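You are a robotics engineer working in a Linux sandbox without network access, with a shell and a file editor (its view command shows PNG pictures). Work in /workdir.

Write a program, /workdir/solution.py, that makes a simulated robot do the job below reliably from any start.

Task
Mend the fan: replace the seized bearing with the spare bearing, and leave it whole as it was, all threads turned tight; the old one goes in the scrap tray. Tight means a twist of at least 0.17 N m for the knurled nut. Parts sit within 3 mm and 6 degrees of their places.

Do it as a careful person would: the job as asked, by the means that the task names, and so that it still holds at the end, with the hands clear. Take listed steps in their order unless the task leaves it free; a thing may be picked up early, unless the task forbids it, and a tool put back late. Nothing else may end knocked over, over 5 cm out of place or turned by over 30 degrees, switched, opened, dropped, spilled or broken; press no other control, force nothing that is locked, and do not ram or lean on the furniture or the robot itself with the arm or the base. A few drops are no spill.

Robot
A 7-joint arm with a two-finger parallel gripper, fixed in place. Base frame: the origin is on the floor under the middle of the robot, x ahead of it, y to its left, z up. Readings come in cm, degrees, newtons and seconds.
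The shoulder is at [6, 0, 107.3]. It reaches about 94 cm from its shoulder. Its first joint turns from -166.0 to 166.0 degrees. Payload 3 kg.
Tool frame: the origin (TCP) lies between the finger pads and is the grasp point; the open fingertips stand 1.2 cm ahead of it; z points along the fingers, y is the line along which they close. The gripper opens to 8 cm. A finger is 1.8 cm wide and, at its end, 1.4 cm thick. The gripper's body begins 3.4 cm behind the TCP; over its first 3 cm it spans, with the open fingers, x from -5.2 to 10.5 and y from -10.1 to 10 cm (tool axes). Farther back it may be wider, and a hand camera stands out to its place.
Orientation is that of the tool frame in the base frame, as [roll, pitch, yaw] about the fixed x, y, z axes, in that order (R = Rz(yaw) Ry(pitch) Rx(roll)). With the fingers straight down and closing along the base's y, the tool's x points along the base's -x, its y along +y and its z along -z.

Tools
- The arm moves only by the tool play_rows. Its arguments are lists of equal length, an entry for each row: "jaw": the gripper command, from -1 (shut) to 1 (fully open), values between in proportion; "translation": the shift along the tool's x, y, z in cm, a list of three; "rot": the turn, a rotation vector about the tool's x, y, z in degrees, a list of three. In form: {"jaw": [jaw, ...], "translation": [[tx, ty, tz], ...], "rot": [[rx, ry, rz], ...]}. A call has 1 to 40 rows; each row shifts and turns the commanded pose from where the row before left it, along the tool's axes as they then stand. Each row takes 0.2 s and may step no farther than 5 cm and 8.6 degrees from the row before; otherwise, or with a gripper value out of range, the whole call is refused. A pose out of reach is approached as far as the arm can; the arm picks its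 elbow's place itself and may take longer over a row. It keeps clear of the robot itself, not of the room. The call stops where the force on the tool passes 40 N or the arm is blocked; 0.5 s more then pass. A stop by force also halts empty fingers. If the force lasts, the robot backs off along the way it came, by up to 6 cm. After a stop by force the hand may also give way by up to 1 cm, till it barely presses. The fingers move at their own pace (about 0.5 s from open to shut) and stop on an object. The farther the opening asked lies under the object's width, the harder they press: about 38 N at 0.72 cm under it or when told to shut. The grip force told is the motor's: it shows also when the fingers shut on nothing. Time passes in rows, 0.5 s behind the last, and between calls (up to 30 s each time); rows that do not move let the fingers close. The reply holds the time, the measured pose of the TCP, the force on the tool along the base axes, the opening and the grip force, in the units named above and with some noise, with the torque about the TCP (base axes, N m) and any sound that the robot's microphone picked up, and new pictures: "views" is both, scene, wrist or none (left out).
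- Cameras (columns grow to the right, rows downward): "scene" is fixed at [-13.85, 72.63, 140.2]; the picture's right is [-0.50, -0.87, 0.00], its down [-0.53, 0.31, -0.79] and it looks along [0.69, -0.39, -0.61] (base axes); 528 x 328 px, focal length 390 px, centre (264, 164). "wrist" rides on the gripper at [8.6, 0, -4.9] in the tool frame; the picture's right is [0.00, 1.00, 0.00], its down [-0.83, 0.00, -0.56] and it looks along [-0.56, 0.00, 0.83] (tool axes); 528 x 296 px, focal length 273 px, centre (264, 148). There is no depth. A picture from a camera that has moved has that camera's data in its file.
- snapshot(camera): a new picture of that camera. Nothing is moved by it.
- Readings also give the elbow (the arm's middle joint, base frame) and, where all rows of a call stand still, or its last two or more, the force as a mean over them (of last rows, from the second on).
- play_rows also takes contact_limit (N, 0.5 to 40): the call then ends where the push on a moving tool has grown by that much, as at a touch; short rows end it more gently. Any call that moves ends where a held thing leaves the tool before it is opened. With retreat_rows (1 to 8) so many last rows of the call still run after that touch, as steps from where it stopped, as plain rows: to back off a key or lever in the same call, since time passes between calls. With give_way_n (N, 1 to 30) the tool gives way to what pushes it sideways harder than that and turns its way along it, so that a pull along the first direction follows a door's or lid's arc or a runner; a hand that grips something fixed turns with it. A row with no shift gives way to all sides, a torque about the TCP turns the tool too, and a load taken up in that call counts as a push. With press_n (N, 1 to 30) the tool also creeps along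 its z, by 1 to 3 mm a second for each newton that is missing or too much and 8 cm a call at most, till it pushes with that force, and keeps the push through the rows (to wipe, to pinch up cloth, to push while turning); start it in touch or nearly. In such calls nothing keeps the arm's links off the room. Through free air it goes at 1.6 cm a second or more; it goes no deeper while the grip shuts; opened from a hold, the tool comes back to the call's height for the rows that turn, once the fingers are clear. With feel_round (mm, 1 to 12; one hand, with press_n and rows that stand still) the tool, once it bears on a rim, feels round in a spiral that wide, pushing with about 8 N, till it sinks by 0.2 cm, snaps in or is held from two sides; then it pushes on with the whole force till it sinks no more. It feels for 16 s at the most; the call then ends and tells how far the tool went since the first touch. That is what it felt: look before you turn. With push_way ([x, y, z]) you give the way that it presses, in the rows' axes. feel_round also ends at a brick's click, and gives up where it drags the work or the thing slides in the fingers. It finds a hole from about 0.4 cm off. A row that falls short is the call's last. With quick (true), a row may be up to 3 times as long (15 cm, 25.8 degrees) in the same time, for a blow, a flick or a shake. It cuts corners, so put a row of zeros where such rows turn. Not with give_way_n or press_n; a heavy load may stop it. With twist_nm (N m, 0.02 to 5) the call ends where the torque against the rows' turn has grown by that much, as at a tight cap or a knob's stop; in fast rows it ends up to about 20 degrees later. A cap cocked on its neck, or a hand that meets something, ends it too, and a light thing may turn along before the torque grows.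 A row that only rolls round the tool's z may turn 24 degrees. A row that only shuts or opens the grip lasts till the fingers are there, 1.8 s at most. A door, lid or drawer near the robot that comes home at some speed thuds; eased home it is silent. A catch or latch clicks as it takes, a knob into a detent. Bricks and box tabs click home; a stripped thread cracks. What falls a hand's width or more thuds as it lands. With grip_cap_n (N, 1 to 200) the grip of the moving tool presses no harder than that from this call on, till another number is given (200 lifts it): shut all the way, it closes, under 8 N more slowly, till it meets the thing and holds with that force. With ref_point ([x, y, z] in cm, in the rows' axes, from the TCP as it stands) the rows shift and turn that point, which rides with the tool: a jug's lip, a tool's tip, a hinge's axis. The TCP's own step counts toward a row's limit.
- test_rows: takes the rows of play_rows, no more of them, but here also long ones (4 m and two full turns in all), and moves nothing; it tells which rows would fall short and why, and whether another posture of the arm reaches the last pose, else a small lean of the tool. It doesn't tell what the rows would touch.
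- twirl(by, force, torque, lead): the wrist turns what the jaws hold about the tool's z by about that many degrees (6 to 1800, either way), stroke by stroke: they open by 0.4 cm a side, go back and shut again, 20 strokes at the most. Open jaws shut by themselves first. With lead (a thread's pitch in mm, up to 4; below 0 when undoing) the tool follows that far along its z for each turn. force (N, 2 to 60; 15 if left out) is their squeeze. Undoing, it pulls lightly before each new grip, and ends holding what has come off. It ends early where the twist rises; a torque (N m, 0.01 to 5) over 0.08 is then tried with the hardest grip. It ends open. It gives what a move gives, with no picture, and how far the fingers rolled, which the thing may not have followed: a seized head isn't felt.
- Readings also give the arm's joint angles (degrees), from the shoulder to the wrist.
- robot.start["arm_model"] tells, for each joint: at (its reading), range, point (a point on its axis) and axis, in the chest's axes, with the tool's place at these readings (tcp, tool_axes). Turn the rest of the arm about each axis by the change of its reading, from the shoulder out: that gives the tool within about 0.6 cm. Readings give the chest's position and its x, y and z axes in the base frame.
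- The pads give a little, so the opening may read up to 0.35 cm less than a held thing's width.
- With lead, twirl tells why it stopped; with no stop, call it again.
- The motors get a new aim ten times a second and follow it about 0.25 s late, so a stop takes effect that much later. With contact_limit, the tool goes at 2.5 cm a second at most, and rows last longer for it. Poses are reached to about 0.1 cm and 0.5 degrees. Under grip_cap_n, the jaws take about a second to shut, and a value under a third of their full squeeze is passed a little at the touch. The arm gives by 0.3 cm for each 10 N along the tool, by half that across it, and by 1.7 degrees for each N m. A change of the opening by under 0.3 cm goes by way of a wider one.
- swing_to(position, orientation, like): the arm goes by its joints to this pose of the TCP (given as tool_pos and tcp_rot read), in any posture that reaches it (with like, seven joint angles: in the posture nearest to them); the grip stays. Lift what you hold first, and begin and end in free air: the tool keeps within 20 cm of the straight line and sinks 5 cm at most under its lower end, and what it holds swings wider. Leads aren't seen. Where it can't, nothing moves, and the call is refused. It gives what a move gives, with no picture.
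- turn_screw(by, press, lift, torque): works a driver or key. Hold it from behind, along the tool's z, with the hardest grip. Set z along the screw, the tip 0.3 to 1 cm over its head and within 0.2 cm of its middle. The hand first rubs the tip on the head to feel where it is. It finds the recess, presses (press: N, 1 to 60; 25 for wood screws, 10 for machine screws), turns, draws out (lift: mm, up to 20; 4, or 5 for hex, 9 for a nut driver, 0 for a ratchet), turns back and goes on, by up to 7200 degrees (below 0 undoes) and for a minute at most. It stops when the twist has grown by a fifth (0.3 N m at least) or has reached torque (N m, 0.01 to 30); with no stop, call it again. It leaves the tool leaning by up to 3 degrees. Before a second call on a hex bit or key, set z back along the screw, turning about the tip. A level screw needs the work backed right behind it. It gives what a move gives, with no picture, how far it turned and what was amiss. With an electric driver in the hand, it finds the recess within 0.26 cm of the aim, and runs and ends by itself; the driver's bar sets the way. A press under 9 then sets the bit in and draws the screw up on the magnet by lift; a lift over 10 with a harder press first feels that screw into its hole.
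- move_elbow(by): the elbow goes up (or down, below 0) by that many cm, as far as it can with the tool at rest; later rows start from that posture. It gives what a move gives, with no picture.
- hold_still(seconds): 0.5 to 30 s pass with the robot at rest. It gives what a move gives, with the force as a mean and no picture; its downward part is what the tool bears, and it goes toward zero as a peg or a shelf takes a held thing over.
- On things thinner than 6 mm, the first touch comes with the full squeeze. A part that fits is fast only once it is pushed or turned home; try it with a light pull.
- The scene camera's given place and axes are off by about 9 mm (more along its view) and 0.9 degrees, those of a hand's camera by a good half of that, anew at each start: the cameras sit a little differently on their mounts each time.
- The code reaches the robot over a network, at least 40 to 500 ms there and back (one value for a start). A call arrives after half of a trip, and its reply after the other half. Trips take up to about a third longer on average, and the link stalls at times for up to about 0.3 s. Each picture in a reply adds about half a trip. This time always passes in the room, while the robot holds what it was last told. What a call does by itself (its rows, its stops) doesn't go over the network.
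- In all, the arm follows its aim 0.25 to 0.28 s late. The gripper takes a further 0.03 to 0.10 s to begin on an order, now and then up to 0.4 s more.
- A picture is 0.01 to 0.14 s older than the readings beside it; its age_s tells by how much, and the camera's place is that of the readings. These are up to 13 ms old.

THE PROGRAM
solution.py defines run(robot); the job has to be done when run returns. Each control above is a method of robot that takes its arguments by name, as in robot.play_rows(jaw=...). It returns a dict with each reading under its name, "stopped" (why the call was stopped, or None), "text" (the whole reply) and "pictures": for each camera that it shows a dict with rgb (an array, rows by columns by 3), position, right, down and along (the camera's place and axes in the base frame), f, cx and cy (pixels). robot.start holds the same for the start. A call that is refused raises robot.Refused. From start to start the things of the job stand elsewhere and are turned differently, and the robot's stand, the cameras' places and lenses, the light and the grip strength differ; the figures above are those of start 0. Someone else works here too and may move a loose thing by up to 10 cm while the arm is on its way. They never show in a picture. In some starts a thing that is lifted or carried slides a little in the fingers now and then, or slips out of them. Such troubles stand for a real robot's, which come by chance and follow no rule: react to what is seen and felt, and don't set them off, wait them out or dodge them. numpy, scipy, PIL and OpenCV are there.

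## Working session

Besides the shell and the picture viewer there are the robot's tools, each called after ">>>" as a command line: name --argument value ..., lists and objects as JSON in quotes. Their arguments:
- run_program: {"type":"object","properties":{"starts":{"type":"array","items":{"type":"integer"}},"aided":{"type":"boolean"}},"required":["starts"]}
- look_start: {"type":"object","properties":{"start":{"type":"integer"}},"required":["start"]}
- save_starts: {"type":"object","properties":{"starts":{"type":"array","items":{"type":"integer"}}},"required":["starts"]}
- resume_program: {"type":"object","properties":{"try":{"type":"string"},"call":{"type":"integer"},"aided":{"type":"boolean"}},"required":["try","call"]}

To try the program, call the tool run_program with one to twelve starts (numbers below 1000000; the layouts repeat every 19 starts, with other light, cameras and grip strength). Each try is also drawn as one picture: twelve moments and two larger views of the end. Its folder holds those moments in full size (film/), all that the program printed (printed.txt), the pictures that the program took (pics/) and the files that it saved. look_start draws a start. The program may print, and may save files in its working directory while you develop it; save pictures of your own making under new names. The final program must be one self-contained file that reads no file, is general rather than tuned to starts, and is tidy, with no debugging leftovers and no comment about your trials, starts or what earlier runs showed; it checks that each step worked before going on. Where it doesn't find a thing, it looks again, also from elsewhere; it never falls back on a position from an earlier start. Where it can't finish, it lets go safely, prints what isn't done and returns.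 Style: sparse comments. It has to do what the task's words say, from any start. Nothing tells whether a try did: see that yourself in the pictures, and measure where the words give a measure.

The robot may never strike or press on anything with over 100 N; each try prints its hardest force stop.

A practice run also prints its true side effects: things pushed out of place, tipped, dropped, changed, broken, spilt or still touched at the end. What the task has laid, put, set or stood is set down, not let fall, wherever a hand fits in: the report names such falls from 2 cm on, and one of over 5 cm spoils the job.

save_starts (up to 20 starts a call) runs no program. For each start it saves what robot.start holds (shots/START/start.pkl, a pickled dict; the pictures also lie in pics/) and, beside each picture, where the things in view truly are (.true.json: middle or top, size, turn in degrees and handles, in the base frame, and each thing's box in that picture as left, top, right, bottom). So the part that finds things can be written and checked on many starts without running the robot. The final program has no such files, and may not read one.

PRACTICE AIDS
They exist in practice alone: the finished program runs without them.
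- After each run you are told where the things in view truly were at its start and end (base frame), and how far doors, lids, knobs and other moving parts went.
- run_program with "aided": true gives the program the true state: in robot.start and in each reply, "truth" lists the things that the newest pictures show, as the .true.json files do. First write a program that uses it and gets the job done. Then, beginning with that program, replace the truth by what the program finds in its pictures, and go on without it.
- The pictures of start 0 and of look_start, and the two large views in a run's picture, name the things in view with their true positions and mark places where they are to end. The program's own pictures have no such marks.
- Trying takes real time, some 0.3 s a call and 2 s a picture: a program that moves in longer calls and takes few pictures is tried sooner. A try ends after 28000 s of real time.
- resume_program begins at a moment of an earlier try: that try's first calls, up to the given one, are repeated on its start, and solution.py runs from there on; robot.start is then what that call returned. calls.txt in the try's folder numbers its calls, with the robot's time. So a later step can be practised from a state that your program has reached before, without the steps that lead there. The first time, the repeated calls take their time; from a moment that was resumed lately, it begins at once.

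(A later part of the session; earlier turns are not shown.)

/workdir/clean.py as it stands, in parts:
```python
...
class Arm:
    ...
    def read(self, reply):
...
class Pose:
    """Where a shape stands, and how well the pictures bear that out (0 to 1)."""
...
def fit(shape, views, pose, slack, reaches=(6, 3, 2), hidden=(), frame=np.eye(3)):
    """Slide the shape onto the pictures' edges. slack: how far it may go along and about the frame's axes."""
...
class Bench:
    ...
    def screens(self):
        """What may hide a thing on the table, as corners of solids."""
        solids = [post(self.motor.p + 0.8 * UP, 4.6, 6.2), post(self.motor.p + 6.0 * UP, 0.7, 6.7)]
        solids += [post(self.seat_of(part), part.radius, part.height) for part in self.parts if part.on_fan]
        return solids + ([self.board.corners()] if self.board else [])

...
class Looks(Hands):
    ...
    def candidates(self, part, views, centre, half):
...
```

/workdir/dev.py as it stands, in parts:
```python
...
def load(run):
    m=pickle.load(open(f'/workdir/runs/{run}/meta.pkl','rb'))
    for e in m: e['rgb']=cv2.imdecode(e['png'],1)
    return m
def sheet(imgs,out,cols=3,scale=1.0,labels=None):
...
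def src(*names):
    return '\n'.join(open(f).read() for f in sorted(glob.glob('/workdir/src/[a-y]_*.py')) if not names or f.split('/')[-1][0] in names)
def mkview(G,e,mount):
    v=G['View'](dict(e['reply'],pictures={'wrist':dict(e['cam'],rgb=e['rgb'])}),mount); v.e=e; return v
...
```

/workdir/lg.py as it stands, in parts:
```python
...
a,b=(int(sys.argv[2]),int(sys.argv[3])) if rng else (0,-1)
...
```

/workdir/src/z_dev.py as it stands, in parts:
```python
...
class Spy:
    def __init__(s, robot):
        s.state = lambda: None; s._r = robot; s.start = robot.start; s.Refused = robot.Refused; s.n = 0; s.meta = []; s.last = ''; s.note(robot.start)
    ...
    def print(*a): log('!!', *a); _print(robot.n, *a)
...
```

>>> run_program --starts '[59,60,61,62,63,64,65,66,67,68]'

```text
start 59: the program ran to its end; ended at 1323 s after 475 calls; force stops 0; side effects: none; picture: runs/030_start59/film.png
truly, at the start (base frame, cm): exhaust fan motor middle [36.4, 56.1, 80.3], turned 10.0 degrees; end shield middle [36.7, 54.3, 81.5], turned 10.0 degrees; spare bearing middle [33.9, 69.5, 74.4], turned 27.0 degrees; knurled nut middle [31.5, 53.4, 81.4], turned 10.0 degrees; knurled nut middle [41.9, 55.3, 81.4], turned 10.0 degrees; fan impeller middle [36.7, 54.3, 86.2], turned 10.0 degrees; tray top [10.0, 66.0, 74.4], turned 0.0 degrees; scrap tray middle [10.0, 66.0, 75.2], turned 0.0 degrees
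truly, at the end (base frame, cm): exhaust fan motor middle [36.3, 56.0, 80.3], turned 8.0 degrees; end shield middle [36.6, 54.2, 81.5], turned 7.0 degrees; knurled nut middle [31.3, 53.5, 81.4], turned -36.0 degrees; knurled nut middle [41.8, 54.9, 81.4], turned 52.0 degrees; fan impeller middle [36.6, 54.2, 86.2], turned 8.0 degrees; seized bearing middle [9.0, 66.1, 74.8], turned -45.0 degrees; tray top [10.0, 66.0, 74.4], turned 0.0 degrees; fan leaflet middle [32.7, 84.9, 87.3], turned -2.0 degrees; scrap tray middle [10.0, 66.0, 75.2], turned 0.0 degrees
272 Trying to fit the end shield: the end shield slipped out of the fingers.
475 The fan is mended and the seized bearing lies in the scrap tray.

start 60: the program ran to its end; ended at 1187 s after 467 calls; force stops 1, the hardest at 40 N; side effects: none; picture: runs/030_start60/film.png
truly, at the start (base frame, cm): exhaust fan motor middle [42.0, 50.8, 80.3], turned -115.0 degrees; end shield middle [40.3, 51.5, 81.5], turned -115.0 degrees; spare bearing middle [63.7, 27.7, 74.4], turned 96.0 degrees; knurled nut middle [42.6, 56.4, 81.4], turned -115.0 degrees; knurled nut middle [38.1, 46.7, 81.4], turned -115.0 degrees; fan impeller middle [40.3, 51.5, 86.2], turned -115.0 degrees; tray top [32.5, 74.9, 74.4], turned -45.0 degrees
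truly, at the end (base frame, cm): exhaust fan motor middle [41.9, 50.7, 80.3], turned -114.0 degrees; end shield middle [40.2, 51.5, 81.5], turned -114.0 degrees; knurled nut middle [38.1, 46.6, 81.4], turned -137.0 degrees; fan impeller middle [40.3, 51.5, 86.2], turned -114.0 degrees; seized bearing middle [31.8, 75.7, 74.8], turned -135.0 degrees; tray top [32.5, 74.9, 74.4], turned -45.0 degrees; fan leaflet middle [69.7, 64.3, 87.3], turned -35.0 degrees; scrap tray middle [32.5, 74.9, 75.2], turned -45.0 degrees
205 Trying to fit the spare bearing: the spare bearing slipped out of the fingers.
235 Trying to fit the spare bearing: the arm did not get there (stopped in row 16: the force on the tool passed its limit at 40 N (the readings are from after the stop); the commanded pose is now the measured one).
467 The fan is mended and the seized bearing lies in the scrap tray.

start 61: the program ran to its end; ended at 1070 s after 376 calls; force stops 0; side effects: none; picture: runs/030_start61/film.png
truly, at the start (base frame, cm): exhaust fan motor middle [30.5, 57.2, 80.3], turned 22.0 degrees; end shield middle [31.1, 55.5, 81.5], turned 22.0 degrees; spare bearing middle [43.4, 34.5, 74.4], turned 2.0 degrees; knurled nut middle [26.2, 53.6, 81.4], turned 22.0 degrees; fan impeller middle [31.1, 55.5, 86.2], turned 22.0 degrees; tray top [10.0, 56.0, 74.4], turned 0.0 degrees
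truly, at the end (base frame, cm): exhaust fan motor middle [30.5, 57.1, 80.3], turned 22.0 degrees; end shield middle [80.0, 42.7, 75.3], turned -48.0 degrees; spare bearing middle [31.1, 55.5, 81.1], turned 47.0 degrees; knurled nut middle [19.2, 42.0, 74.8], turned 56.0 degrees; knurled nut middle [38.5, 42.1, 74.8], turned 136.0 degrees; fan impeller middle [52.1, 49.6, 75.6], turned 13.0 degrees; seized bearing middle [9.4, 56.1, 74.8], turned -46.0 degrees; tray top [10.0, 56.0, 74.4], turned 0.0 degrees; fan leaflet middle [41.1, 78.8, 87.3], turned 0.0 degrees
164 Trying to take off the end shield: the end shield slipped out of the fingers.
254 Trying to fit the end shield: the fingers closed to 0.1 cm, not on the end shield.
280 Trying to fit the end shield: the end shield is not to be found.
303 Trying to fit the end shield: the end shield is not to be found.
326 Trying to fit the end shield: the end shield is not to be found.
351 Trying to fit the end shield: the end shield is not to be found.
374 Trying to fit the end shield: the end shield is not to be found.
376 Not done: fit the end shield; screw on the first nut; screw on the second nut; fit the impeller; clear the hand.

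start 62: the program ran to its end; ended at 1641 s after 611 calls; force stops 0; side effects: none; picture: runs/030_start62/film.png
truly, at the start (base frame, cm): exhaust fan motor middle [30.2, 38.7, 80.3], turned 19.0 degrees; end shield middle [30.8, 37.0, 81.5], turned 19.0 degrees; spare bearing middle [16.8, 52.1, 74.4], turned 19.0 degrees; knurled nut middle [25.8, 35.3, 81.4], turned 19.0 degrees; knurled nut middle [35.8, 38.6, 81.4], turned 19.0 degrees; fan impeller middle [30.8, 36.9, 86.2], turned 19.0 degrees; tray top [0.0, 51.0, 74.4], turned 0.0 degrees; scrap tray middle [0.0, 51.0, 75.2], turned 0.0 degrees
truly, at the end (base frame, cm): exhaust fan motor middle [30.2, 38.6, 80.3], turned 17.0 degrees; end shield middle [30.8, 36.8, 81.5], turned 17.0 degrees; knurled nut middle [25.7, 35.3, 81.4], turned -28.0 degrees; knurled nut middle [35.8, 38.5, 81.4], turned 34.0 degrees; fan impeller middle [30.7, 36.9, 86.2], turned 17.0 degrees; seized bearing middle [-0.9, 50.9, 74.8], turned 90.0 degrees; tray top [0.0, 51.0, 74.4], turned 0.0 degrees; fan leaflet middle [42.2, 69.8, 87.3], turned 7.0 degrees; scrap tray middle [0.0, 51.0, 75.2], turned 0.0 degrees
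147 Trying to take off the second nut: the nut would not come off.
459 Trying to screw on the first nut: the nut does not get tight.
496 Trying to screw on the second nut: the nut slipped out of the fingers.
611 The fan is mended and the seized bearing lies in the scrap tray.

start 63: the program ran to its end; ended at 1258 s after 448 calls; force stops 0; side effects: none; picture: runs/030_start63/film.png
truly, at the start (base frame, cm): exhaust fan motor middle [28.7, 52.2, 80.3], turned 18.0 degrees; end shield middle [29.3, 50.5, 81.5], turned 18.0 degrees; spare bearing middle [45.6, 60.1, 74.4], turned 102.0 degrees; knurled nut middle [24.2, 48.9, 81.4], turned 18.0 degrees; fan impeller middle [29.3, 50.5, 86.2], turned 18.0 degrees; tray top [5.0, 61.0, 74.4], turned 0.0 degrees; scrap tray middle [5.0, 61.0, 75.2], turned 0.0 degrees
truly, at the end (base frame, cm): exhaust fan motor middle [28.6, 52.1, 80.3], turned 17.0 degrees; end shield middle [29.1, 50.4, 81.5], turned 17.0 degrees; knurled nut middle [24.1, 48.8, 81.4], turned -122.0 degrees; fan impeller middle [29.2, 50.4, 86.2], turned 16.0 degrees; seized bearing middle [4.1, 60.8, 74.8], turned 61.0 degrees; tray top [5.0, 61.0, 74.4], turned 0.0 degrees; fan leaflet middle [41.2, 77.0, 87.3], turned 2.0 degrees; scrap tray middle [5.0, 61.0, 75.2], turned 0.0 degrees
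270 Trying to screw on the first nut: the fingers closed to 0.0 cm, not on the nut.
384 Trying to screw on the second nut: the nut does not get tight.
448 The fan is mended and the seized bearing lies in the scrap tray.

start 64: the program ran to its end; ended at 1442 s after 675 calls; force stops 0; side effects: none; picture: runs/030_start64/film.png
truly, at the start (base frame, cm): exhaust fan motor middle [23.2, 52.0, 80.3], turned -58.0 degrees; end shield middle [21.6, 51.1, 81.5], turned -58.0 degrees; spare bearing middle [44.2, 52.6, 74.4], turned -169.0 degrees; knurled nut middle [18.8, 55.6, 81.4], turned -58.0 degrees; fan impeller middle [21.6, 51.1, 86.2], turned -58.0 degrees; tray top [0.0, 61.0, 74.4], turned 0.0 degrees; scrap tray middle [0.0, 61.0, 75.2], turned 0.0 degrees
truly, at the end (base frame, cm): exhaust fan motor middle [22.9, 52.0, 80.3], turned -59.0 degrees; end shield middle [21.3, 51.0, 81.5], turned -58.0 degrees; knurled nut middle [18.6, 55.5, 81.4], turned -123.0 degrees; fan impeller middle [21.4, 51.0, 86.2], turned -59.0 degrees; fan leaflet middle [27.8, 81.7, 87.3], turned -2.0 degrees
675 The fan is mended and the seized bearing lies in the scrap tray.

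start 65: the program ran to its end; ended at 1246 s after 526 calls; force stops 0; side effects: none; picture: runs/030_start65/film.png
truly, at the start (base frame, cm): exhaust fan motor middle [25.9, 48.8, 80.3], turned -9.0 degrees; end shield middle [25.7, 47.1, 81.5], turned -9.0 degrees; spare bearing middle [29.3, 61.0, 74.4], turned -13.0 degrees; knurled nut middle [20.4, 47.9, 81.4], turned -9.0 degrees; knurled nut middle [30.9, 46.2, 81.4], turned -9.0 degrees; fan impeller middle [25.7, 47.0, 86.2], turned -9.0 degrees; tray top [5.0, 56.0, 74.4], turned 0.0 degrees; fan leaflet middle [35.9, 75.3, 87.3], turned 0.0 degrees; scrap tray middle [5.0, 56.0, 75.2], turned 0.0 degrees
truly, at the end (base frame, cm): exhaust fan motor middle [26.1, 48.9, 80.3], turned -11.0 degrees; end shield middle [25.9, 47.1, 81.5], turned -11.0 degrees; knurled nut middle [20.6, 48.1, 81.4], turned 10.0 degrees; knurled nut middle [31.0, 46.1, 81.4], turned 18.0 degrees; fan impeller middle [25.8, 47.1, 86.2], turned -11.0 degrees; seized bearing middle [3.9, 56.0, 74.8], turned 90.0 degrees; tray top [5.0, 56.0, 74.4], turned 0.0 degrees; fan leaflet middle [35.9, 75.3, 87.3], turned 0.0 degrees; scrap tray middle [5.0, 56.0, 75.2], turned 0.0 degrees
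213 Trying to fit the spare bearing: the fingers met something on the way down.
448 Trying to fit the impeller: the impeller slipped out of the fingers.
464 Trying to fit the impeller: the impeller slipped out of the fingers.
526 The fan is mended and the seized bearing lies in the scrap tray.

start 66: the program ran to its end; ended at 1412 s after 522 calls; force stops 0; side effects: none; picture: runs/030_start66/film.png
truly, at the start (base frame, cm): exhaust fan motor middle [40.6, 48.2, 80.3], turned -17.0 degrees; end shield middle [40.1, 46.5, 81.5], turned -17.0 degrees; spare bearing middle [54.1, 34.8, 74.4], turned -68.0 degrees; knurled nut middle [35.0, 48.0, 81.4], turned -17.0 degrees; knurled nut middle [45.2, 45.0, 81.4], turned -17.0 degrees; fan impeller middle [40.1, 46.5, 86.2], turned -17.0 degrees; tray top [5.0, 51.0, 74.4], turned 0.0 degrees; fan leaflet middle [46.9, 71.8, 87.3], turned 6.0 degrees
truly, at the end (base frame, cm): exhaust fan motor middle [40.3, 47.9, 80.3], turned -16.0 degrees; end shield middle [39.9, 46.1, 81.5], turned -16.0 degrees; knurled nut middle [34.7, 47.6, 81.4], turned 8.0 degrees; fan impeller middle [39.9, 46.1, 86.2], turned -16.0 degrees; seized bearing middle [4.4, 51.2, 74.8], turned -61.0 degrees; tray top [5.0, 51.0, 74.4], turned 0.0 degrees; fan leaflet middle [46.9, 71.8, 87.3], turned 6.0 degrees
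158 Trying to take off the second nut: the nut slipped out of the fingers.
318 Trying to screw on the first nut: the nut slipped out of the fingers.
469 Trying to fit the impeller: the fingers closed to 0.0 cm, not on the impeller.
522 The fan is mended and the seized bearing lies in the scrap tray.

start 67: the program ran to its end; ended at 1515 s after 579 calls; force stops 0; side effects: none; picture: runs/030_start67/film.png
truly, at the start (base frame, cm): exhaust fan motor middle [30.7, 56.0, 80.3], turned -39.0 degrees; end shield middle [29.5, 54.6, 81.5], turned -39.0 degrees; spare bearing middle [61.2, 54.3, 74.4], turned 11.0 degrees; knurled nut middle [25.4, 57.9, 81.4], turned -39.0 degrees; fan impeller middle [29.5, 54.6, 86.2], turned -39.0 degrees; tray top [5.0, 61.0, 74.4], turned 0.0 degrees
truly, at the end (base frame, cm): exhaust fan motor middle [30.5, 55.7, 80.3], turned -42.0 degrees; end shield middle [29.3, 54.3, 81.5], turned -42.0 degrees; knurled nut middle [25.3, 57.9, 81.4], turned -85.0 degrees; knurled nut middle [33.3, 50.9, 81.4], turned -87.0 degrees; fan impeller middle [29.3, 54.4, 86.2], turned -41.0 degrees; fan leaflet middle [45.2, 81.9, 87.3], turned 5.0 degrees; scrap tray middle [5.0, 61.0, 75.2], turned 0.0 degrees
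351 Trying to screw on the second nut: the nut slipped out of the fingers.
368 Trying to screw on the second nut: the nut slipped out of the fingers.
514 Trying to screw on the second nut: the nut does not get tight.
579 The fan is mended and the seized bearing lies in the scrap tray.

start 68: the program ran to its end; ended at 1219 s after 476 calls; force stops 0; side effects: none; picture: runs/030_start68/film.png
truly, at the start (base frame, cm): exhaust fan motor middle [53.2, -31.4, 80.3], turned -94.0 degrees; end shield middle [51.4, -31.2, 81.5], turned -94.0 degrees; spare bearing middle [34.8, -27.2, 74.4], turned 13.0 degrees; knurled nut middle [51.8, -26.0, 81.4], turned -94.0 degrees; knurled nut middle [51.0, -36.5, 81.4], turned -94.0 degrees; fan impeller middle [51.4, -31.2, 86.2], turned -94.0 degrees; tray top [51.0, 5.0, 74.4], turned -90.0 degrees
truly, at the end (base frame, cm): exhaust fan motor middle [53.0, -31.3, 80.3], turned -96.0 degrees; end shield middle [51.1, -31.2, 81.5], turned -97.0 degrees; knurled nut middle [51.8, -25.9, 81.4], turned -118.0 degrees; fan impeller middle [51.2, -31.1, 86.2], turned -96.0 degrees; seized bearing middle [50.8, 6.0, 74.8], turned -151.0 degrees; tray top [51.0, 5.0, 74.4], turned -90.0 degrees; fan leaflet middle [74.1, -30.4, 87.3], turned -90.0 degrees
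382 Trying to screw on the second nut: the fingers closed to 0.0 cm, not on the nut.
476 The fan is mended and the seized bearing lies in the scrap tray.
```

```bash
cd /workdir && python3 lg.py 030_start61 v | sed -n '/^16[0-9]/,/^30[0-9]/p' | cut -c1-200 | head -50
```

```text
164    stopped in row 3: the held thing left the tool; the commanded pose is now the measured one
164 !! Trying to take off the end shield: the end shield slipped out of the fingers.
169 * candidates [[70.09 43.28 74.01] t134.3 tilt0 s0.36, [54.49 46.08 74.01] t43.0 tilt0 s0.15, [50.89 57.28 74.01] t16.1 tilt0 s0.12, [60.49 42.48 74.01] t37.6 tilt0 s0.11] | end shield/lost [70.09 
171 * candidates [[69.89 43.08 74.01] t134.3 tilt0 s0.30] | end shield/lost [70.09 43.28 77.06] t-45.2 tilt1 s0.00
171 * look_closer [70.04 43.26 74.02] t-45.0 tilt1 s0.65 | end shield/lost [70.09 43.28 77.06] t-45.2 tilt1 s0.00 6s
171 * search None | end shield/table [70.04 43.26 74.02] t-45.0 tilt1 s0.65 17s
174 * place_motor True [31.14 55.43 74.01] t21.5 tilt0 s0.59
174 * lift_of 0.03 | seized bearing/fan [31.14 55.44 80.64] t21.5 tilt0 s0.63
182    heard: pop
184 * find_tray [ 9.93 55.92 74.01] t-179.8 tilt0 s0.60
192 * see_part True | spare bearing/table [43.4  34.47 74.01] t0.0 tilt0 s0.76
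202 * see_held True | spare bearing/hand [43.4  34.47 74.01] t0.0 tilt0 s0.76 ih[-0.15 -0.    1.47] s
205 * see_held True | spare bearing/hand [43.4  34.47 74.01] t0.0 tilt0 s0.76 ih[-0.17 -0.01  1.86] s
205 * bring [31.14 55.45 74.01] t21.5 tilt0 s0.60 7s
222 * place_motor True [31.13 55.43 74.01] t21.5 tilt0 s0.58
222 * lift_of 0.09 | spare bearing/loose [31.12 55.41 80.7 ] t48.6 tilt0 s0.65
234    heard: snap
245 * place_motor True [31.15 55.43 74.01] t21.6 tilt0 s0.60
245 * lift_of -0.03 | spare bearing/fan [31.14 55.42 80.58] t48.6 tilt0 s0.65
248 * see_part True | end shield/table [70.07 43.29 74.02] t-45.1 tilt1 s0.64 6s
254 !! Trying to fit the end shield: the fingers closed to 0.1 cm, not on the end shield.
257 * see_part False | end shield/lost [70.07 43.29 74.02] t-45.1 tilt1 s0.64
260 * candidates [[80.07 42.89 74.01] t134.3 tilt0 s0.36, [54.47 45.69 74.01] t91.3 tilt0 s0.16, [50.87 57.29 74.01] t16.1 tilt0 s0.12, [58.47 52.89 74.01] t123.5 tilt0 s0.12] | end shield/lost [70.07
262 * candidates [[54.67 45.49 74.01] t145.0 tilt0 s0.17] | end shield/lost [70.07 43.29 74.02] t-45.1 tilt1 s0.64
262 * look_closer [54.65 45.82 73.62] t-29.8 tilt4 s0.10 | end shield/lost [70.07 43.29 74.02] t-45.1 tilt1 s0.64 6s
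264 * candidates [[51.87 54.69 74.01] t0.0 tilt0 s0.16] | end shield/lost [70.07 43.29 74.02] t-45.1 tilt1 s0.64
264 * look_closer [51.67 54.35 74.11] t0.2 tilt7 s0.10 | end shield/lost [70.07 43.29 74.02] t-45.1 tilt1 s0.64 6s
266 * candidates [[58.27 52.69 74.01] t32.2 tilt0 s0.15] | end shield/lost [70.07 43.29 74.02] t-45.1 tilt1 s0.64
266 * look_closer [58.59 52.84 74.25] t29.1 tilt10 s0.10 | end shield/lost [70.07 43.29 74.02] t-45.1 tilt1 s0.64 6s
269 * candidates [[79.87 42.69 74.01] t134.3 tilt0 s0.34, [49.87 53.09 74.01] t32.2 tilt0 s0.17, [54.67 45.09 74.01] t150.4 tilt0 s0.14, [48.27 45.89 74.01] t48.3 tilt0 s0.13] | end shield/lost [70.07
271 * candidates [[51.67 54.89 74.01] t59.1 tilt0 s0.17, [48.87 50.49 74.01] t43.0 tilt0 s0.13] | end shield/lost [70.07 43.29 74.02] t-45.1 tilt1 s0.64
271 * look_closer [51.61 54.98 73.71] t-121.1 tilt12 s0.11 | end shield/lost [70.07 43.29 74.02] t-45.1 tilt1 s0.64 9s
273 * candidates [[49.27 46.09 74.01] t26.9 tilt0 s0.15] | end shield/lost [70.07 43.29 74.02] t-45.1 tilt1 s0.64
273 * look_closer [49.7  46.35 73.6 ] t27.6 tilt5 s0.10 | end shield/lost [70.07 43.29 74.02] t-45.1 tilt1 s0.64 8s
276 * candidates [[79.95 42.52 74.01] t128.9 tilt0 s0.31, [51.55 54.52 74.01] t118.2 tilt0 s0.17, [53.95 46.52 74.01] t5.4 tilt0 s0.17, [46.75 51.32 74.01] t0.0 tilt0 s0.15] | end shield/lost [70.07 4
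278 * candidates [[51.75 55.12 74.01] t64.5 tilt0 s0.17] | end shield/lost [70.07 43.29 74.02] t-45.1 tilt1 s0.64
278 * look_closer [51.37 55.19 73.84] t-118.5 tilt4 s0.11 | end shield/lost [70.07 43.29 74.02] t-45.1 tilt1 s0.64 10s
280 * candidates [[49.35 51.12 74.01] t21.5 tilt0 s0.14] | end shield/lost [70.07 43.29 74.02] t-45.1 tilt1 s0.64
280 * look_closer [49.61 50.96 74.73] t22.0 tilt3 s0.11 | end shield/lost [70.07 43.29 74.02] t-45.1 tilt1 s0.64 7s
280 !! Trying to fit the end shield: the end shield is not to be found.
283 * candidates [[80.07 42.89 74.01] t134.3 tilt0 s0.35, [54.47 45.69 74.01] t91.3 tilt0 s0.15, [50.87 56.89 74.01] t102.1 tilt0 s0.12, [71.67 40.89 74.01] t53.7 tilt0 s0.11] | end shield/lost [70.07
285 * candidates [[54.27 45.49 74.01] t53.7 tilt0 s0.17] | end shield/lost [70.07 43.29 74.02] t-45.1 tilt1 s0.64
285 * look_closer [54.61 45.81 73.71] t-125.5 tilt5 s0.10 | end shield/lost [70.07 43.29 74.02] t-45.1 tilt1 s0.64 8s
287 * candidates [[51.47 54.69 74.01] t112.8 tilt0 s0.15] | end shield/lost [70.07 43.29 74.02] t-45.1 tilt1 s0.64
287 * look_closer [51.23 54.75 74.26] t-61.1 tilt4 s0.09 | end shield/lost [70.07 43.29 74.02] t-45.1 tilt1 s0.64 6s
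289 * candidates [[71.87 40.69 74.01] t53.7 tilt0 s0.08] | end shield/lost [70.07 43.29 74.02] t-45.1 tilt1 s0.64
289 * look_closer [71.92 40.96 73.88] t-126.0 tilt2 s0.04 | end shield/lost [70.07 43.29 74.02] t-45.1 tilt1 s0.64 6s
292 * candidates [[79.87 42.69 74.01] t134.3 tilt0 s0.34, [49.47 52.69 74.01] t32.2 tilt0 s0.17, [54.67 45.09 74.01] t150.4 tilt0 s0.14, [48.27 45.89 74.01] t48.3 tilt0 s0.12] | end shield/lost [70.07
294 * candidates [[51.67 54.89 74.01] t59.1 tilt0 s0.16, [46.47 51.29 74.01] t155.8 tilt0 s0.13] | end shield/lost [70.07 43.29 74.02] t-45.1 tilt1 s0.64
294 * look_closer [51.4  54.96 73.63] t-119.0 tilt13 s0.11 | end shield/lost [70.07 43.29 74.02] t-45.1 tilt1 s0.64 7s
```

View /workdir/runs/030_start61/film.png

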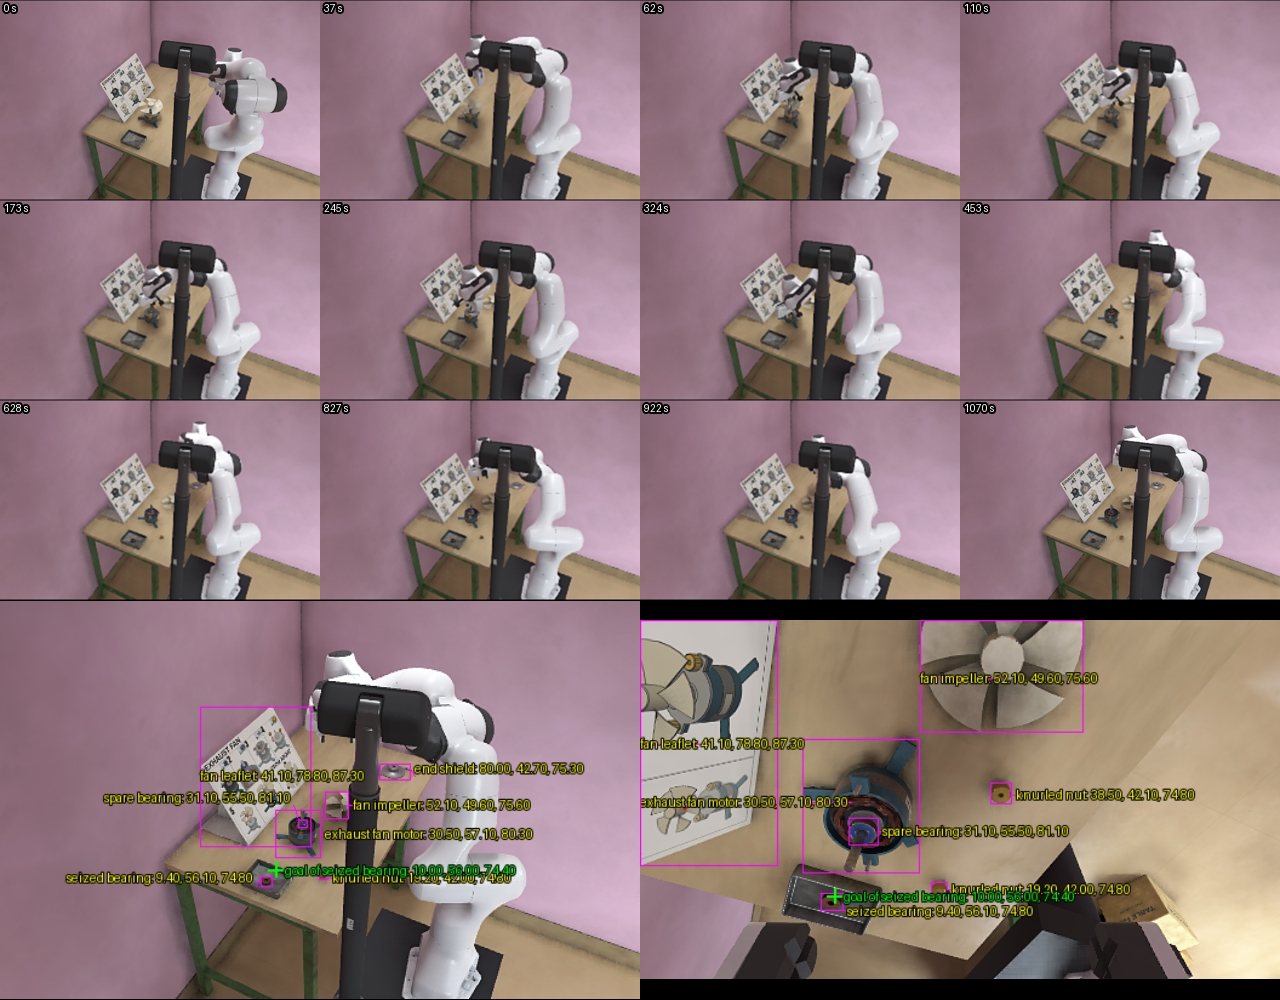

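```bash
cd /workdir && python3 lg.py 030_start60 199 240 r | cut -c1-175 | grep -v "^\* cand"
```

```text
199 1  p[63.66 27.73 75.37] r[-179.7 -0.1 -124.2] f[1.3 -0.7 0.4] w4.61 g0.1
200 1  p[63.8 27.6 75.38] r[-179.7 -0.1 -124.2] f[1.0 -0.1 -0.7] w4.61 g0.0
201 1  p[63.64 27.74 75.52] r[-179.7 0.0 -124.2] f[0.1 0.3 0.3] w4.61 g0.1
> close_on<pick_up<fit_spare
202 3 {cap30.0} p[63.64 27.74 75.52] r[-179.7 -0.1 -124.2] F[0.09 -0.01 0.02] w2.89 g24.8
> pick_up<fit_spare
203 1 {} p[63.64 27.74 75.52] r[-179.7 -0.1 -124.2] F[-0.2 -0.18 -0.06] w2.89 g24.6 #30
* see_held True | spare bearing/hand [63.71 27.65 74.02] t0.0 tilt0 s0.75 ih[0.03 0.   1.51] s
204 5  p[63.66 27.7 78.43] r[-179.7 -0.1 -124.2] f[-0.3 -0.1 -0.8] w2.89 g24.7
> rise<bring<fit_spare
205 6  p[63.67 27.7 88.63] r[-179.3 0.1 -124.1] f[-0.1 0.2 0.6] w0.0 g32.3 row 6the held thing left the tool
!! Trying to fit the spare bearing: the spare bearing slipped out of the fingers.
> recover
206 2  p[63.65 27.7 88.56] r[-179.3 0.1 -124.1] F[0.03 0.26 -0.25] w3.49 g0.0
> rise<recover
207 4  p[63.61 27.59 91.65] r[-179.3 0.1 -124.1] f[-0.2 -0.2 -0.4] w3.49 g0.0
> search<pick_up<fit_spare
208 17 {} p[63.72 27.77 102.02] r[-179.8 0.1 120.5] f[0.5 -0.5 0.3] w3.49 g0.0 #31
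209 18 {} p[63.68 27.72 101.97] r[179.9 0.1 -118.9] f[0.3 -0.1 1.1] w3.49 g0.1 #32
210 17 {} p[63.57 27.71 102.06] r[179.8 0.2 0.3] f[-0.3 -0.6 0.8] w3.49 g0.0 #33
> look_closer<search<pick_up
211 13 {} p[64.09 25.55 88.48] r[-179.9 0.1 -85.5] f[0.6 0.2 -0.4] w3.49 g0.2 #34
212 12 {} p[65.75 27.09 88.53] r[179.8 -0.3 -5.5] f[-0.4 -0.7 0.8] w3.49 g0.2 #35
* look_closer [63.98 27.43 73.95] t0.0 tilt0 s0.38 | spare bearing/lost [63.67 27.67 87.12] t0.1 tilt0 s0.00 7s
213 10 {} p[48.38 45.93 88.72] r[179.9 0.3 -68.4] f[0.9 0.8 -0.1] w3.49 g0.0 #36
214 12 {} p[49.51 47.88 88.34] r[179.9 0.0 12.0] f[0.1 -0.5 -0.4] w3.49 g0.0 #37
* look_closer [46.66 48.36 73.94] t0.0 tilt0 s0.11 | spare bearing/lost [63.67 27.67 87.12] t0.1 tilt0 s0.00 6s
215 13 {} p[73.56 28.83 88.33] r[179.9 0.2 -72.2] f[0.8 -0.1 0.6] w3.49 g0.0 #38
216 12 {} p[75.06 31.04 88.73] r[180.0 -0.2 7.7] f[-0.3 0.0 0.8] w3.49 g0.0 #39
* look_closer [73.52 31.18 74.05] t0.0 tilt0 s0.11 | spare bearing/lost [63.67 27.67 87.12] t0.1 tilt0 s0.00 7s
217 12 {} p[79.13 26.41 88.52] r[179.9 0.1 -71.4] f[-0.7 0.1 -0.4] w3.49 g0.1 #40
218 12 {} p[80.51 28.79 88.38] r[179.8 0.3 9.1] f[0.3 -0.4 -1.3] w3.49 g0.1 #41
* look_closer [78.23 28.98 75.6 ] t-63.6 tilt90 s0.13 | spare bearing/lost [63.67 27.67 87.12] t0.1 tilt0 s0.00 6s
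> search<pick_up<fit_spare
219 12 {} p[63.44 27.58 116.07] r[-179.9 -0.6 0.5] f[-0.6 0.0 -1.4] w3.49 g0.0 #42
220 17 {} p[63.67 27.79 116.04] r[179.7 0.0 -119.6] f[-0.2 -0.1 0.5] w3.49 g0.0 #43
221 17 {} p[63.67 27.57 116.04] r[179.9 0.2 120.9] f[-0.8 0.6 0.4] w3.49 g0.0 #44
> look_closer<search<pick_up
222 17 {} p[33.85 48.61 88.52] r[-179.8 -0.4 174.1] f[1.0 1.2 0.0] w3.49 g0.1 #45
223 12 {} p[35.09 46.44 88.53] r[-179.6 0.0 -105.8] f[-0.4 0.0 0.4] w3.49 g0.1 #46
* look_closer [36.27 48.33 75.33] t122.0 tilt90 s0.13 | spare bearing/lost [63.67 27.67 87.12] t0.1 tilt0 s0.00 7s
> rise<look_closer<search
224 1  p[35.07 46.45 89.56] r[-179.7 0.0 -105.9] f[0.5 0.2 -0.7] w3.49 g0.0
> look_closer<search<pick_up
225 22  p[40.48 60.57 89.68] r[-179.5 -0.3 57.5] f[-0.6 -0.4 0.5] w3.49 g0.1
226 2 {} p[40.36 60.59 88.52] r[179.9 -0.1 57.5] f[0.2 -0.6 0.0] w3.49 g0.0 #47
227 7 {} p[41.29 59.48 88.54] r[179.9 0.1 16.9] f[-0.6 0.2 0.0] w3.49 g0.2 #48
* look_closer [39.5  58.72 75.48] t8.2 tilt90 s0.16 | spare bearing/lost [63.67 27.67 87.12] t0.1 tilt0 s0.00 8s
> search<pick_up<fit_spare
228 11 {} p[54.31 47.5 110.12] r[179.6 -0.1 19.8] f[1.0 0.5 0.1] w3.49 g0.2 #49
229 18 {} p[53.98 47.51 109.91] r[-180.0 0.2 -100.5] f[-0.5 -0.7 -0.3] w3.49 g0.1 #50
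230 17 {} p[54.22 47.51 110.15] r[179.9 -0.1 139.4] f[0.4 -1.0 0.4] w3.49 g0.1 #51
> look_closer<search<pick_up
231 10  p[32.69 45.97 89.4] r[-179.9 -0.3 -177.4] f[-0.5 0.9 0.5] w3.49 g0.1
232 2 {} p[32.76 46.38 88.54] r[-179.8 0.2 -178.0] f[-0.5 0.1 0.3] w3.49 g0.0 #52
233 12 {} p[34.48 44.6 88.61] r[179.9 0.2 -97.7] f[0.5 0.7 0.2] w3.49 g0.2 #53
* look_closer [35.17 47.2  75.58] t100.1 tilt90 s0.11 | spare bearing/lost [63.67 27.67 87.12] t0.1 tilt0 s0.00 7s
> search<pick_up<fit_spare
234 23 {} p[73.16 7.73 110.12] r[179.8 -0.1 101.5] f[-0.2 0.1 0.3] w3.49 g0.1 #54
235 18 {} p[72.67 8.43 110.08] r[-178.7 1.4 -159.6] f[-2.5 0.2 -1.0] w3.49 g0.0 row 16the force on the tool passed its limit at 40 N #55
!! Trying to fit the spare bearing: the arm did not get there (stopped in row 16: the force on the tool passed its limit at 40 N (the readings are from after the stop); the co
236 12 {} p[63.71 27.48 102.01] r[-179.6 -0.4 120.7] f[-0.3 -0.2 0.0] w3.49 g0.1 
237 17 {} p[63.57 27.78 102.11] r[-180.0 0.1 -118.9] f[-0.1 0.9 -0.4] w3.49 g0.1 
238 17 {} p[63.58 27.71 101.93] r[180.0 -0.3 0.4] f[1.9 0.1 0.2] w3.49 g0.1 
> look_closer<search<pick_up
239 13 {} p[63.94 25.44 88.54] r[179.9 0.1 -85.6] f[0.8 -0.1 0.5] w3.49 g0.0 
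240 12 {} p[65.77 27.19 88.48] r[179.8 -0.2 -5.5] f[0.8 0.4 -0.6] w3.49 g0.1 
* look_closer [63.83 27.76 73.94] t0.0 tilt0 s0.67 | spare bearing/lost [63.67 27.67 87.12] t0.1 tilt0 s0.00 7s
* search None | spare bearing/table [63.83 27.76 73.94] t0.0 tilt0 s0.67 16s
> pick_up<fit_spare
```

```bash
cd /workdir && for s in 59 60 61 62 63 64 65 66 67 68; do python3 lg.py 030_start$s v | grep "survey" | sed 's/.*edges//' ; done; cat >> dev.py <<'E'
def job_at(G, run, i=None, m=None):
    """views of an unaided run, and a job restored to the state at picture i"""
    m = m or load(run)
    job = G['Job'].__new__(G['Job'])
    class R: start = dict(m[0]['reply'], pictures={'wrist': dict(m[0]['cam'], rgb=m[0]['rgb'])})
    G['Job'].__init__(job, R)
    st = [e['state'] for e in m[:None if i is None else i + 1] if e['state']][-1]
    G['_restore'](job, st)
    return job, [mkview(G, e, job.mount) for e in m]
def env():
    G = {}; exec(src() + open('/workdir/src/z_dev.py').read().split('def _trace')[0], G); return G
E
python3 - <<'E'
from dev import *
m=load('030_start60'); print(len(m))
sheet([m[i]['rgb'] for i in (34,35,len(m)-1)]+[m[i]['rgb'] for i in (54,55,42)],'v/a.png',3,0.8)
E
```

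```text
 [(0, 56), (180, 35), (-90, 14)] board True 71s
 [(135, 29), (-135, 15), (-45, 61)] board True 59s
 [(0, 62), (90, 11), (180, 29), (-90, 26)] board True 71s
 [(0, 53), (90, 19), (180, 13), (-90, 12)] board True 71s
 [(0, 59), (90, 14), (180, 32), (-90, 16)] board True 92s
 [(0, 61), (90, 18), (180, 29), (-90, 16)] board True 103s
 [(1, 63), (91, 16), (-179, 28), (-89, 17)] board True 90s
 [(0, 48), (180, 43), (-90, 22)] board True 63s
 [(0, 59), (180, 32), (-90, 20)] board True 91s
 [(0, 10), (90, 44), (180, 27), (-90, 47)] board True 60s
88
```

View /workdir/v/a.png

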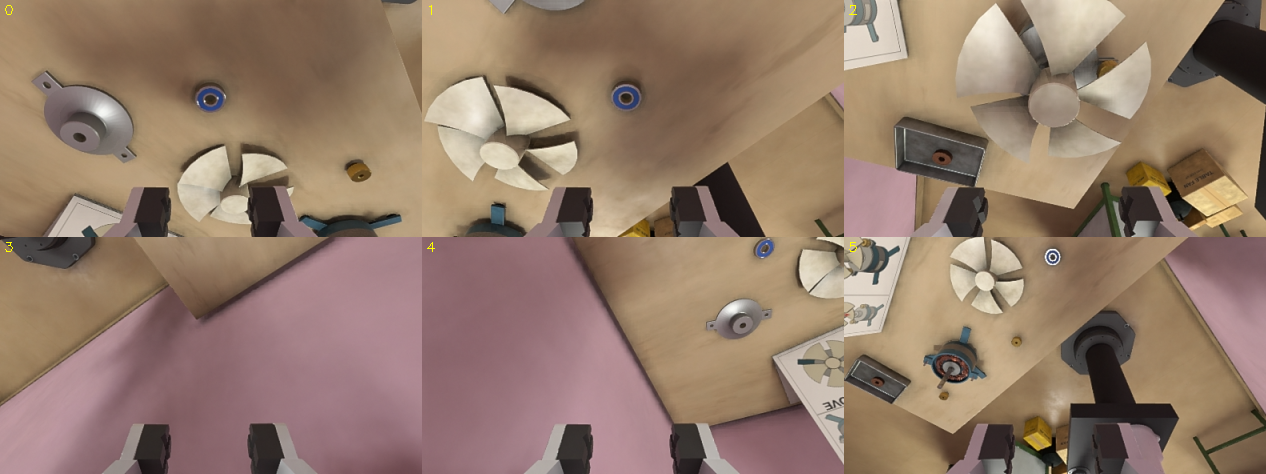

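```bash
cd /workdir && python3 lg.py 030_start60 v | grep -E "^21[02] \* cand" | cut -c1-150; python3 - <<'E'
from dev import *
G=env(); globals().update(G)
job,V=job_at(G,'030_start60',35); part=job.spare
views=V[34:36]; p=np.array([63.7,27.7,74.0])
g=job.candidates(part,views,p,3.0); print([ (x.p,x.score) for x in g])
for d in [(0,0),(.3,0),(-.3,0),(0,.3),(0,-.3)]:
  for re_ in ((6,3,2),(10,5,3,2)):
    q=fit(part.shape,views,Pose(g[0].p+(*d,0)),(0.5,0.5,0.15,0,0,0),re_,job.bench.screens()); print(d,q.p,round(q.score,2),end=' | ')
  print()
for v in views:
    q=fit(part.shape,[v],Pose([63.83,27.76,74.0]),(0.5,0.5,0,0,0,0),(10,5,3,2)); print(q.p,q.score)
E
```

```text
210 * candidates [[63.77 27.47 74.02] t0.0 tilt0 s0.27, [47.57 47.57 74.02] t0.0 tilt0 s0.17, [73.07 30.77 74.02] t0.0 tilt0 s0.09, [78.47 28.37 74.02
212 * candidates [[64.07 27.47 74.02] t0.0 tilt0 s0.22] | spare bearing/lost [63.67 27.67 87.12] t0.1 tilt0 s0.00Traceback (most recent call last):
  File "<stdin>", line 2, in <module>
  File "/workdir/dev.py", line 59, in env
    G = {}; exec(src() + open('/workdir/src/z_dev.py').read().split('def _trace')[0], G); return G
            ~~~~^^^^^^^^^^^^^^^^^^^^^^^^^^^^^^^^^^^^^^^^^^^^^^^^^^^^^^^^^^^^^^^^^^^^^^^^
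  File "<string>", line 975, in <module>
NameError: name 'Looks' is not defined
```

```bash
cd /workdir && python3 lg.py 030_start62 139 150 m | cut -c1-165; echo; python3 lg.py 030_start62 443 476 m r| cut -c1-185 | grep -v "^>" | awk 'NR<=4 || /27 |tighten|!!|lift_of/'
```

```text
139 11 {cap30.0} p[25.86 35.39 83.41] f[0.4 0.1 -0.2] M[0.02 -0.01 0.03] w2.18 g30.3
> pulls<undo_nut<take_off
140 3  p[25.85 35.37 83.39] F[-0.13 0.0 -0.18] M[0.03 -0.03 0.04] w2.18 g30.3
141 4  p[25.85 35.32 83.5] F[-0.34 1.29 -0.44] M[0.02 -0.03 0.0] w2.18 g29.8
142 4  p[25.88 35.3 83.59] F[-1.58 0.35 -0.63] M[0.01 0.03 0.03] w2.18 g30.0
143 4  p[25.9 35.32 83.82] F[-0.2 0.33 -0.54] M[-0.02 0.01 -0.01] w2.18 g29.9
144 3  p[25.87 35.32 83.29] f[-1.4 -0.6 0.6] M[-0.01 0.04 -0.01] w2.18 g30.4
> pull_off<undo_nut<take_off
145 16 {c6.0} p[25.87 35.32 83.29] f[-0.5 -0.5 -0.9] M[-0.05 -0.05 0.03] w2.18 g30.4 row 3TOUCH
146 1  p[25.87 35.32 83.29] F[-0.53 0.26 -0.51] M[-0.06 -0.04 -0.02] w2.18 g30.1
> let_go<pull_off<undo_nut
147 2  p[25.87 35.32 83.29] F[-0.13 -0.26 0.01] M[0.02 0.03 0.0] w3.47 g0.1
!! Trying to take off the second nut: the nut would not come off.
> rise<recover
148 9  p[25.87 35.35 91.68] f[0.0 0.3 -0.4] M[-0.01 0.0 0.01] w3.47 g0.1
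> locate_on_fan<grip_on_fan<undo_nut
149 1  p[25.89 35.31 91.71] F[0.19 0.1 -0.17] M[-0.01 0.0 0.0] w3.47 g0.1
> motor_views<see_motor<see_on_fan
150 4 {} p[30.84 36.91 92.97] f[0.6 0.0 -0.1] M[-0.02 0.01 0.01] w3.47 g0.0 #25

443 19 {cap42.0} p[35.72 38.88 82.5] r[179.9 0.1 154.6] f[1.8 3.4 0.2] M[-0.1 0.0 0.22] w2.19 g37.9
444 19 {cap200.0} p[35.72 38.87 82.49] r[-180.0 0.2 155.1] f[0.7 1.3 0.8] M[0.09 0.02 0.22] w2.18 g50.2
445 19 {cap200.0} p[35.69 38.88 82.48] r[180.0 0.3 154.5] f[-0.9 -0.1 1.8] M[0.07 -0.02 0.22] w2.18 g51.4
446 1  p[35.69 38.87 82.47] r[180.0 0.2 154.4] F[0.12 0.14 0.35] M[0.0 -0.04 -0.02] w3.55 g0.0
447 27 {tw0.21} p[35.67 38.88 82.49] r[180.0 0.0 154.9] f[0.6 0.4 1.4] M[0.02 0.03 0.12] w2.16 g50.9
453 27 {tw0.21} p[35.68 38.86 82.46] r[-180.0 0.0 154.9] f[0.1 1.4 0.2] M[-0.29 0.13 0.11] w2.15 g50.9
459 27 {tw0.21} p[35.64 38.86 82.49] r[-180.0 0.0 155.3] f[-2.9 -1.2 4.0] M[0.32 -0.06 0.18] w2.13 g51.3
!! Trying to screw on the first nut: the nut does not get tight.
* lift_of -0.03 | nut/loose [35.77 38.78 80.6 ] t-89.0 tilt0 s0.71
475 27 {tw0.21} p[35.75 38.8 82.49] r[-180.0 0.2 154.1] f[0.8 1.7 0.1] M[-0.16 0.08 0.18] w2.14 g51.0
```

```bash
cd /workdir && sed -i "s#src/\[a-y\]_\*.py#src/[a-y]*.py#" dev.py && python3 - <<'E'
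from dev import *
G=env(); globals().update(G)
job,V=job_at(G,'030_start60',35); part=job.spare
views=V[34:36]; p=np.array([63.7,27.7,74.0])
g=job.candidates(part,views,p,3.0); print([ (x.p,x.score) for x in g])
for d in [(0,0),(.3,0),(-.3,0),(0,.3),(0,-.3)]:
  for re_ in ((6,3,2),(10,5,3,2)):
    q=fit(part.shape,views,Pose(g[0].p+(*d,0)),(0.5,0.5,0.15,0,0,0),re_,job.bench.screens()); print(d,q.p,round(q.score,2),end=' | ')
  print()
for v in views:
    q=fit(part.shape,[v],Pose([63.83,27.76,74.0]),(0.5,0.5,0,0,0,0),(10,5,3,2)); print(q.p,q.score)
E
```

```text
[(array([64. , 27.4, 74. ]), np.float64(0.21716105937957764))]
(0, 0) [63.91 27.44 73.91] 0.4 | (0, 0) [63.84 27.74 73.98] 0.67 | 
(0.3, 0) [64.11 27.62 73.86] 0.41 | (0.3, 0) [63.84 27.75 73.98] 0.67 | 
(-0.3, 0) [63.89 27.43 73.94] 0.4 | (-0.3, 0) [63.84 27.75 73.98] 0.67 | 
(0, 0.3) [63.84 27.75 73.98] 0.67 | (0, 0.3) [63.84 27.75 73.98] 0.67 | 
(0, -0.3) [63.91 27.42 73.95] 0.39 | (0, -0.3) [63.93 27.44 73.92] 0.4 | 
[63.83 27.74 74.  ] 0.6659000301129552
[63.86 27.74 74.  ] 0.6739933290655731
```

```bash
cd /workdir && python3 lg.py 030_start65 207 214 r | cut -c1-165; python3 lg.py 030_start65 v | grep -E "^(4[3-7][0-9]) " | cut -c1-150; echo; python3 lg.py 030_start64 v | grep -E "look_closer|search|bring|tighten" | cut -c1-120
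```

```text
207 test every row is in reach
> rise<lean_in<move_to_the_open
208 8  p[4.81 56.02 100.03] r[179.9 -0.1 -0.3] f[0.3 0.2 -0.6] w4.58 g0.0
> lean_in<move_to_the_open<pick_up
209 0 {'position'[4.81 56.02 100.03] 'orientation'[179.9 -0.1 -0.3] 'like'[91.21691761718755 10.0 0.0 120.3 0.0 55.0 -88.48308238281243]} p[4.83 56.06 100.07] r[179.
210 11  p[29.14 60.77 82.48] r[-179.9 -30.2 59.8] f[0.8 0.4 0.5] w4.58 g0.0
211 2  p[29.22 60.94 80.7] r[-179.9 -30.2 59.8] f[0.0 0.5 -0.3] w4.58 g0.2
> reach_for<lean_in<move_to_the_open
212 8 {c3.5} p[29.3 60.94 77.04] r[-179.9 -30.1 59.8] f[0.9 0.4 0.5] w4.58 g0.1
213 10 {c3.5} p[29.16 60.23 76.73] r[-179.9 -30.2 59.8] f[-0.3 0.2 -0.5] w4.58 g0.1 the forearm leant on something up to 42 N hardest press of base trunk or arm so f
!! Trying to fit the spare bearing: the fingers met something on the way down.
> rise<recover
214 15  p[29.24 60.36 91.74] r[-179.9 -30.1 59.7] f[0.5 0.5 0.0] w4.58 g0.1 hardest press of base trunk or arm so far42 N 
> pick_up<fit_spare
433 * place_motor True [25.82 47.14 74.  ] t-10.6 tilt0 s0.53
433 * lift_of -0.06 | nut/fan [20.59 48.11 80.54] t-102.8 tilt0 s0.70
436 * see_part True | impeller/table [46.45 47.12 74.  ] t55.0 tilt0 s0.79
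447 * see_held True | impeller/hand [46.45 47.12 74.  ] t55.0 tilt0 s0.79 ih[-0.01  0.03  3.47] s
448    stopped in row 5: the held thing left the tool; the commanded pose is now the measured one
448 !! Trying to fit the impeller: the impeller slipped out of the fingers.
453 * candidates [[46.33 47.13 74.  ] t54.3 tilt0 s0.36, [45.93 55.53 74.  ] t22.6 tilt0 s0.09, [38.33 49.13 74.  ] t22.6 tilt0 s0.08, [41.93 39.93 74
455 * candidates [[46.53 47.33 74.  ] t54.3 tilt0 s0.28] | impeller/lost [46.33 47.13 76.85] t55.2 tilt0 s0.00
455 * look_closer [46.47 47.19 73.95] t54.3 tilt0 s0.83 | impeller/lost [46.33 47.13 76.85] t55.2 tilt0 s0.00 6s
455 * search None | impeller/table [46.47 47.19 73.95] t54.3 tilt0 s0.83 17s
457 * see_part True | impeller/table [46.47 47.18 73.95] t54.3 tilt0 s0.79 6s
463 * see_held True | impeller/hand [46.47 47.18 73.95] t54.3 tilt0 s0.79 ih[-0.05 -0.01  3.44] s
464    stopped in row 5: the held thing left the tool; the commanded pose is now the measured one
464 !! Trying to fit the impeller: the impeller slipped out of the fingers.
470 * candidates [[46.42 47.15 74.  ] t54.3 tilt0 s0.36, [45.62 55.55 74.  ] t22.6 tilt0 s0.09, [40.42 47.95 74.  ] t67.9 tilt0 s0.09, [52.02 40.75 74
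472 * candidates [[46.22 46.95 74.  ] t54.3 tilt0 s0.27] | impeller/lost [46.42 47.15 76.94] t53.8 tilt0 s0.00
472 * look_closer [46.42 47.13 73.97] t53.7 tilt0 s0.83 | impeller/lost [46.42 47.15 76.94] t53.8 tilt0 s0.00 6s
472 * search None | impeller/table [46.42 47.13 73.97] t53.7 tilt0 s0.83 17s
474 * see_part True | impeller/table [46.39 47.11 73.97] t53.7 tilt0 s0.78

206 * bring [21.66 51.02 74.03] t-57.3 tilt0 s0.58 8s
359 * bring [21.64 51.02 74.03] t-57.2 tilt0 s0.60 8s
387 * bring [21.56 51.04 74.03] t-57.3 tilt0 s0.54 6s
438 * tighten True [0.01, -0.01, 0.22] None 181s
458 * bring [21.53 51.02 74.03] t-58.1 tilt0 s0.59 10s
511 * tighten True [0.01, -0.07, 0.23] None 263s
531 * bring [21.35 51.02 74.03] t-58.7 tilt0 s0.53 6s
```

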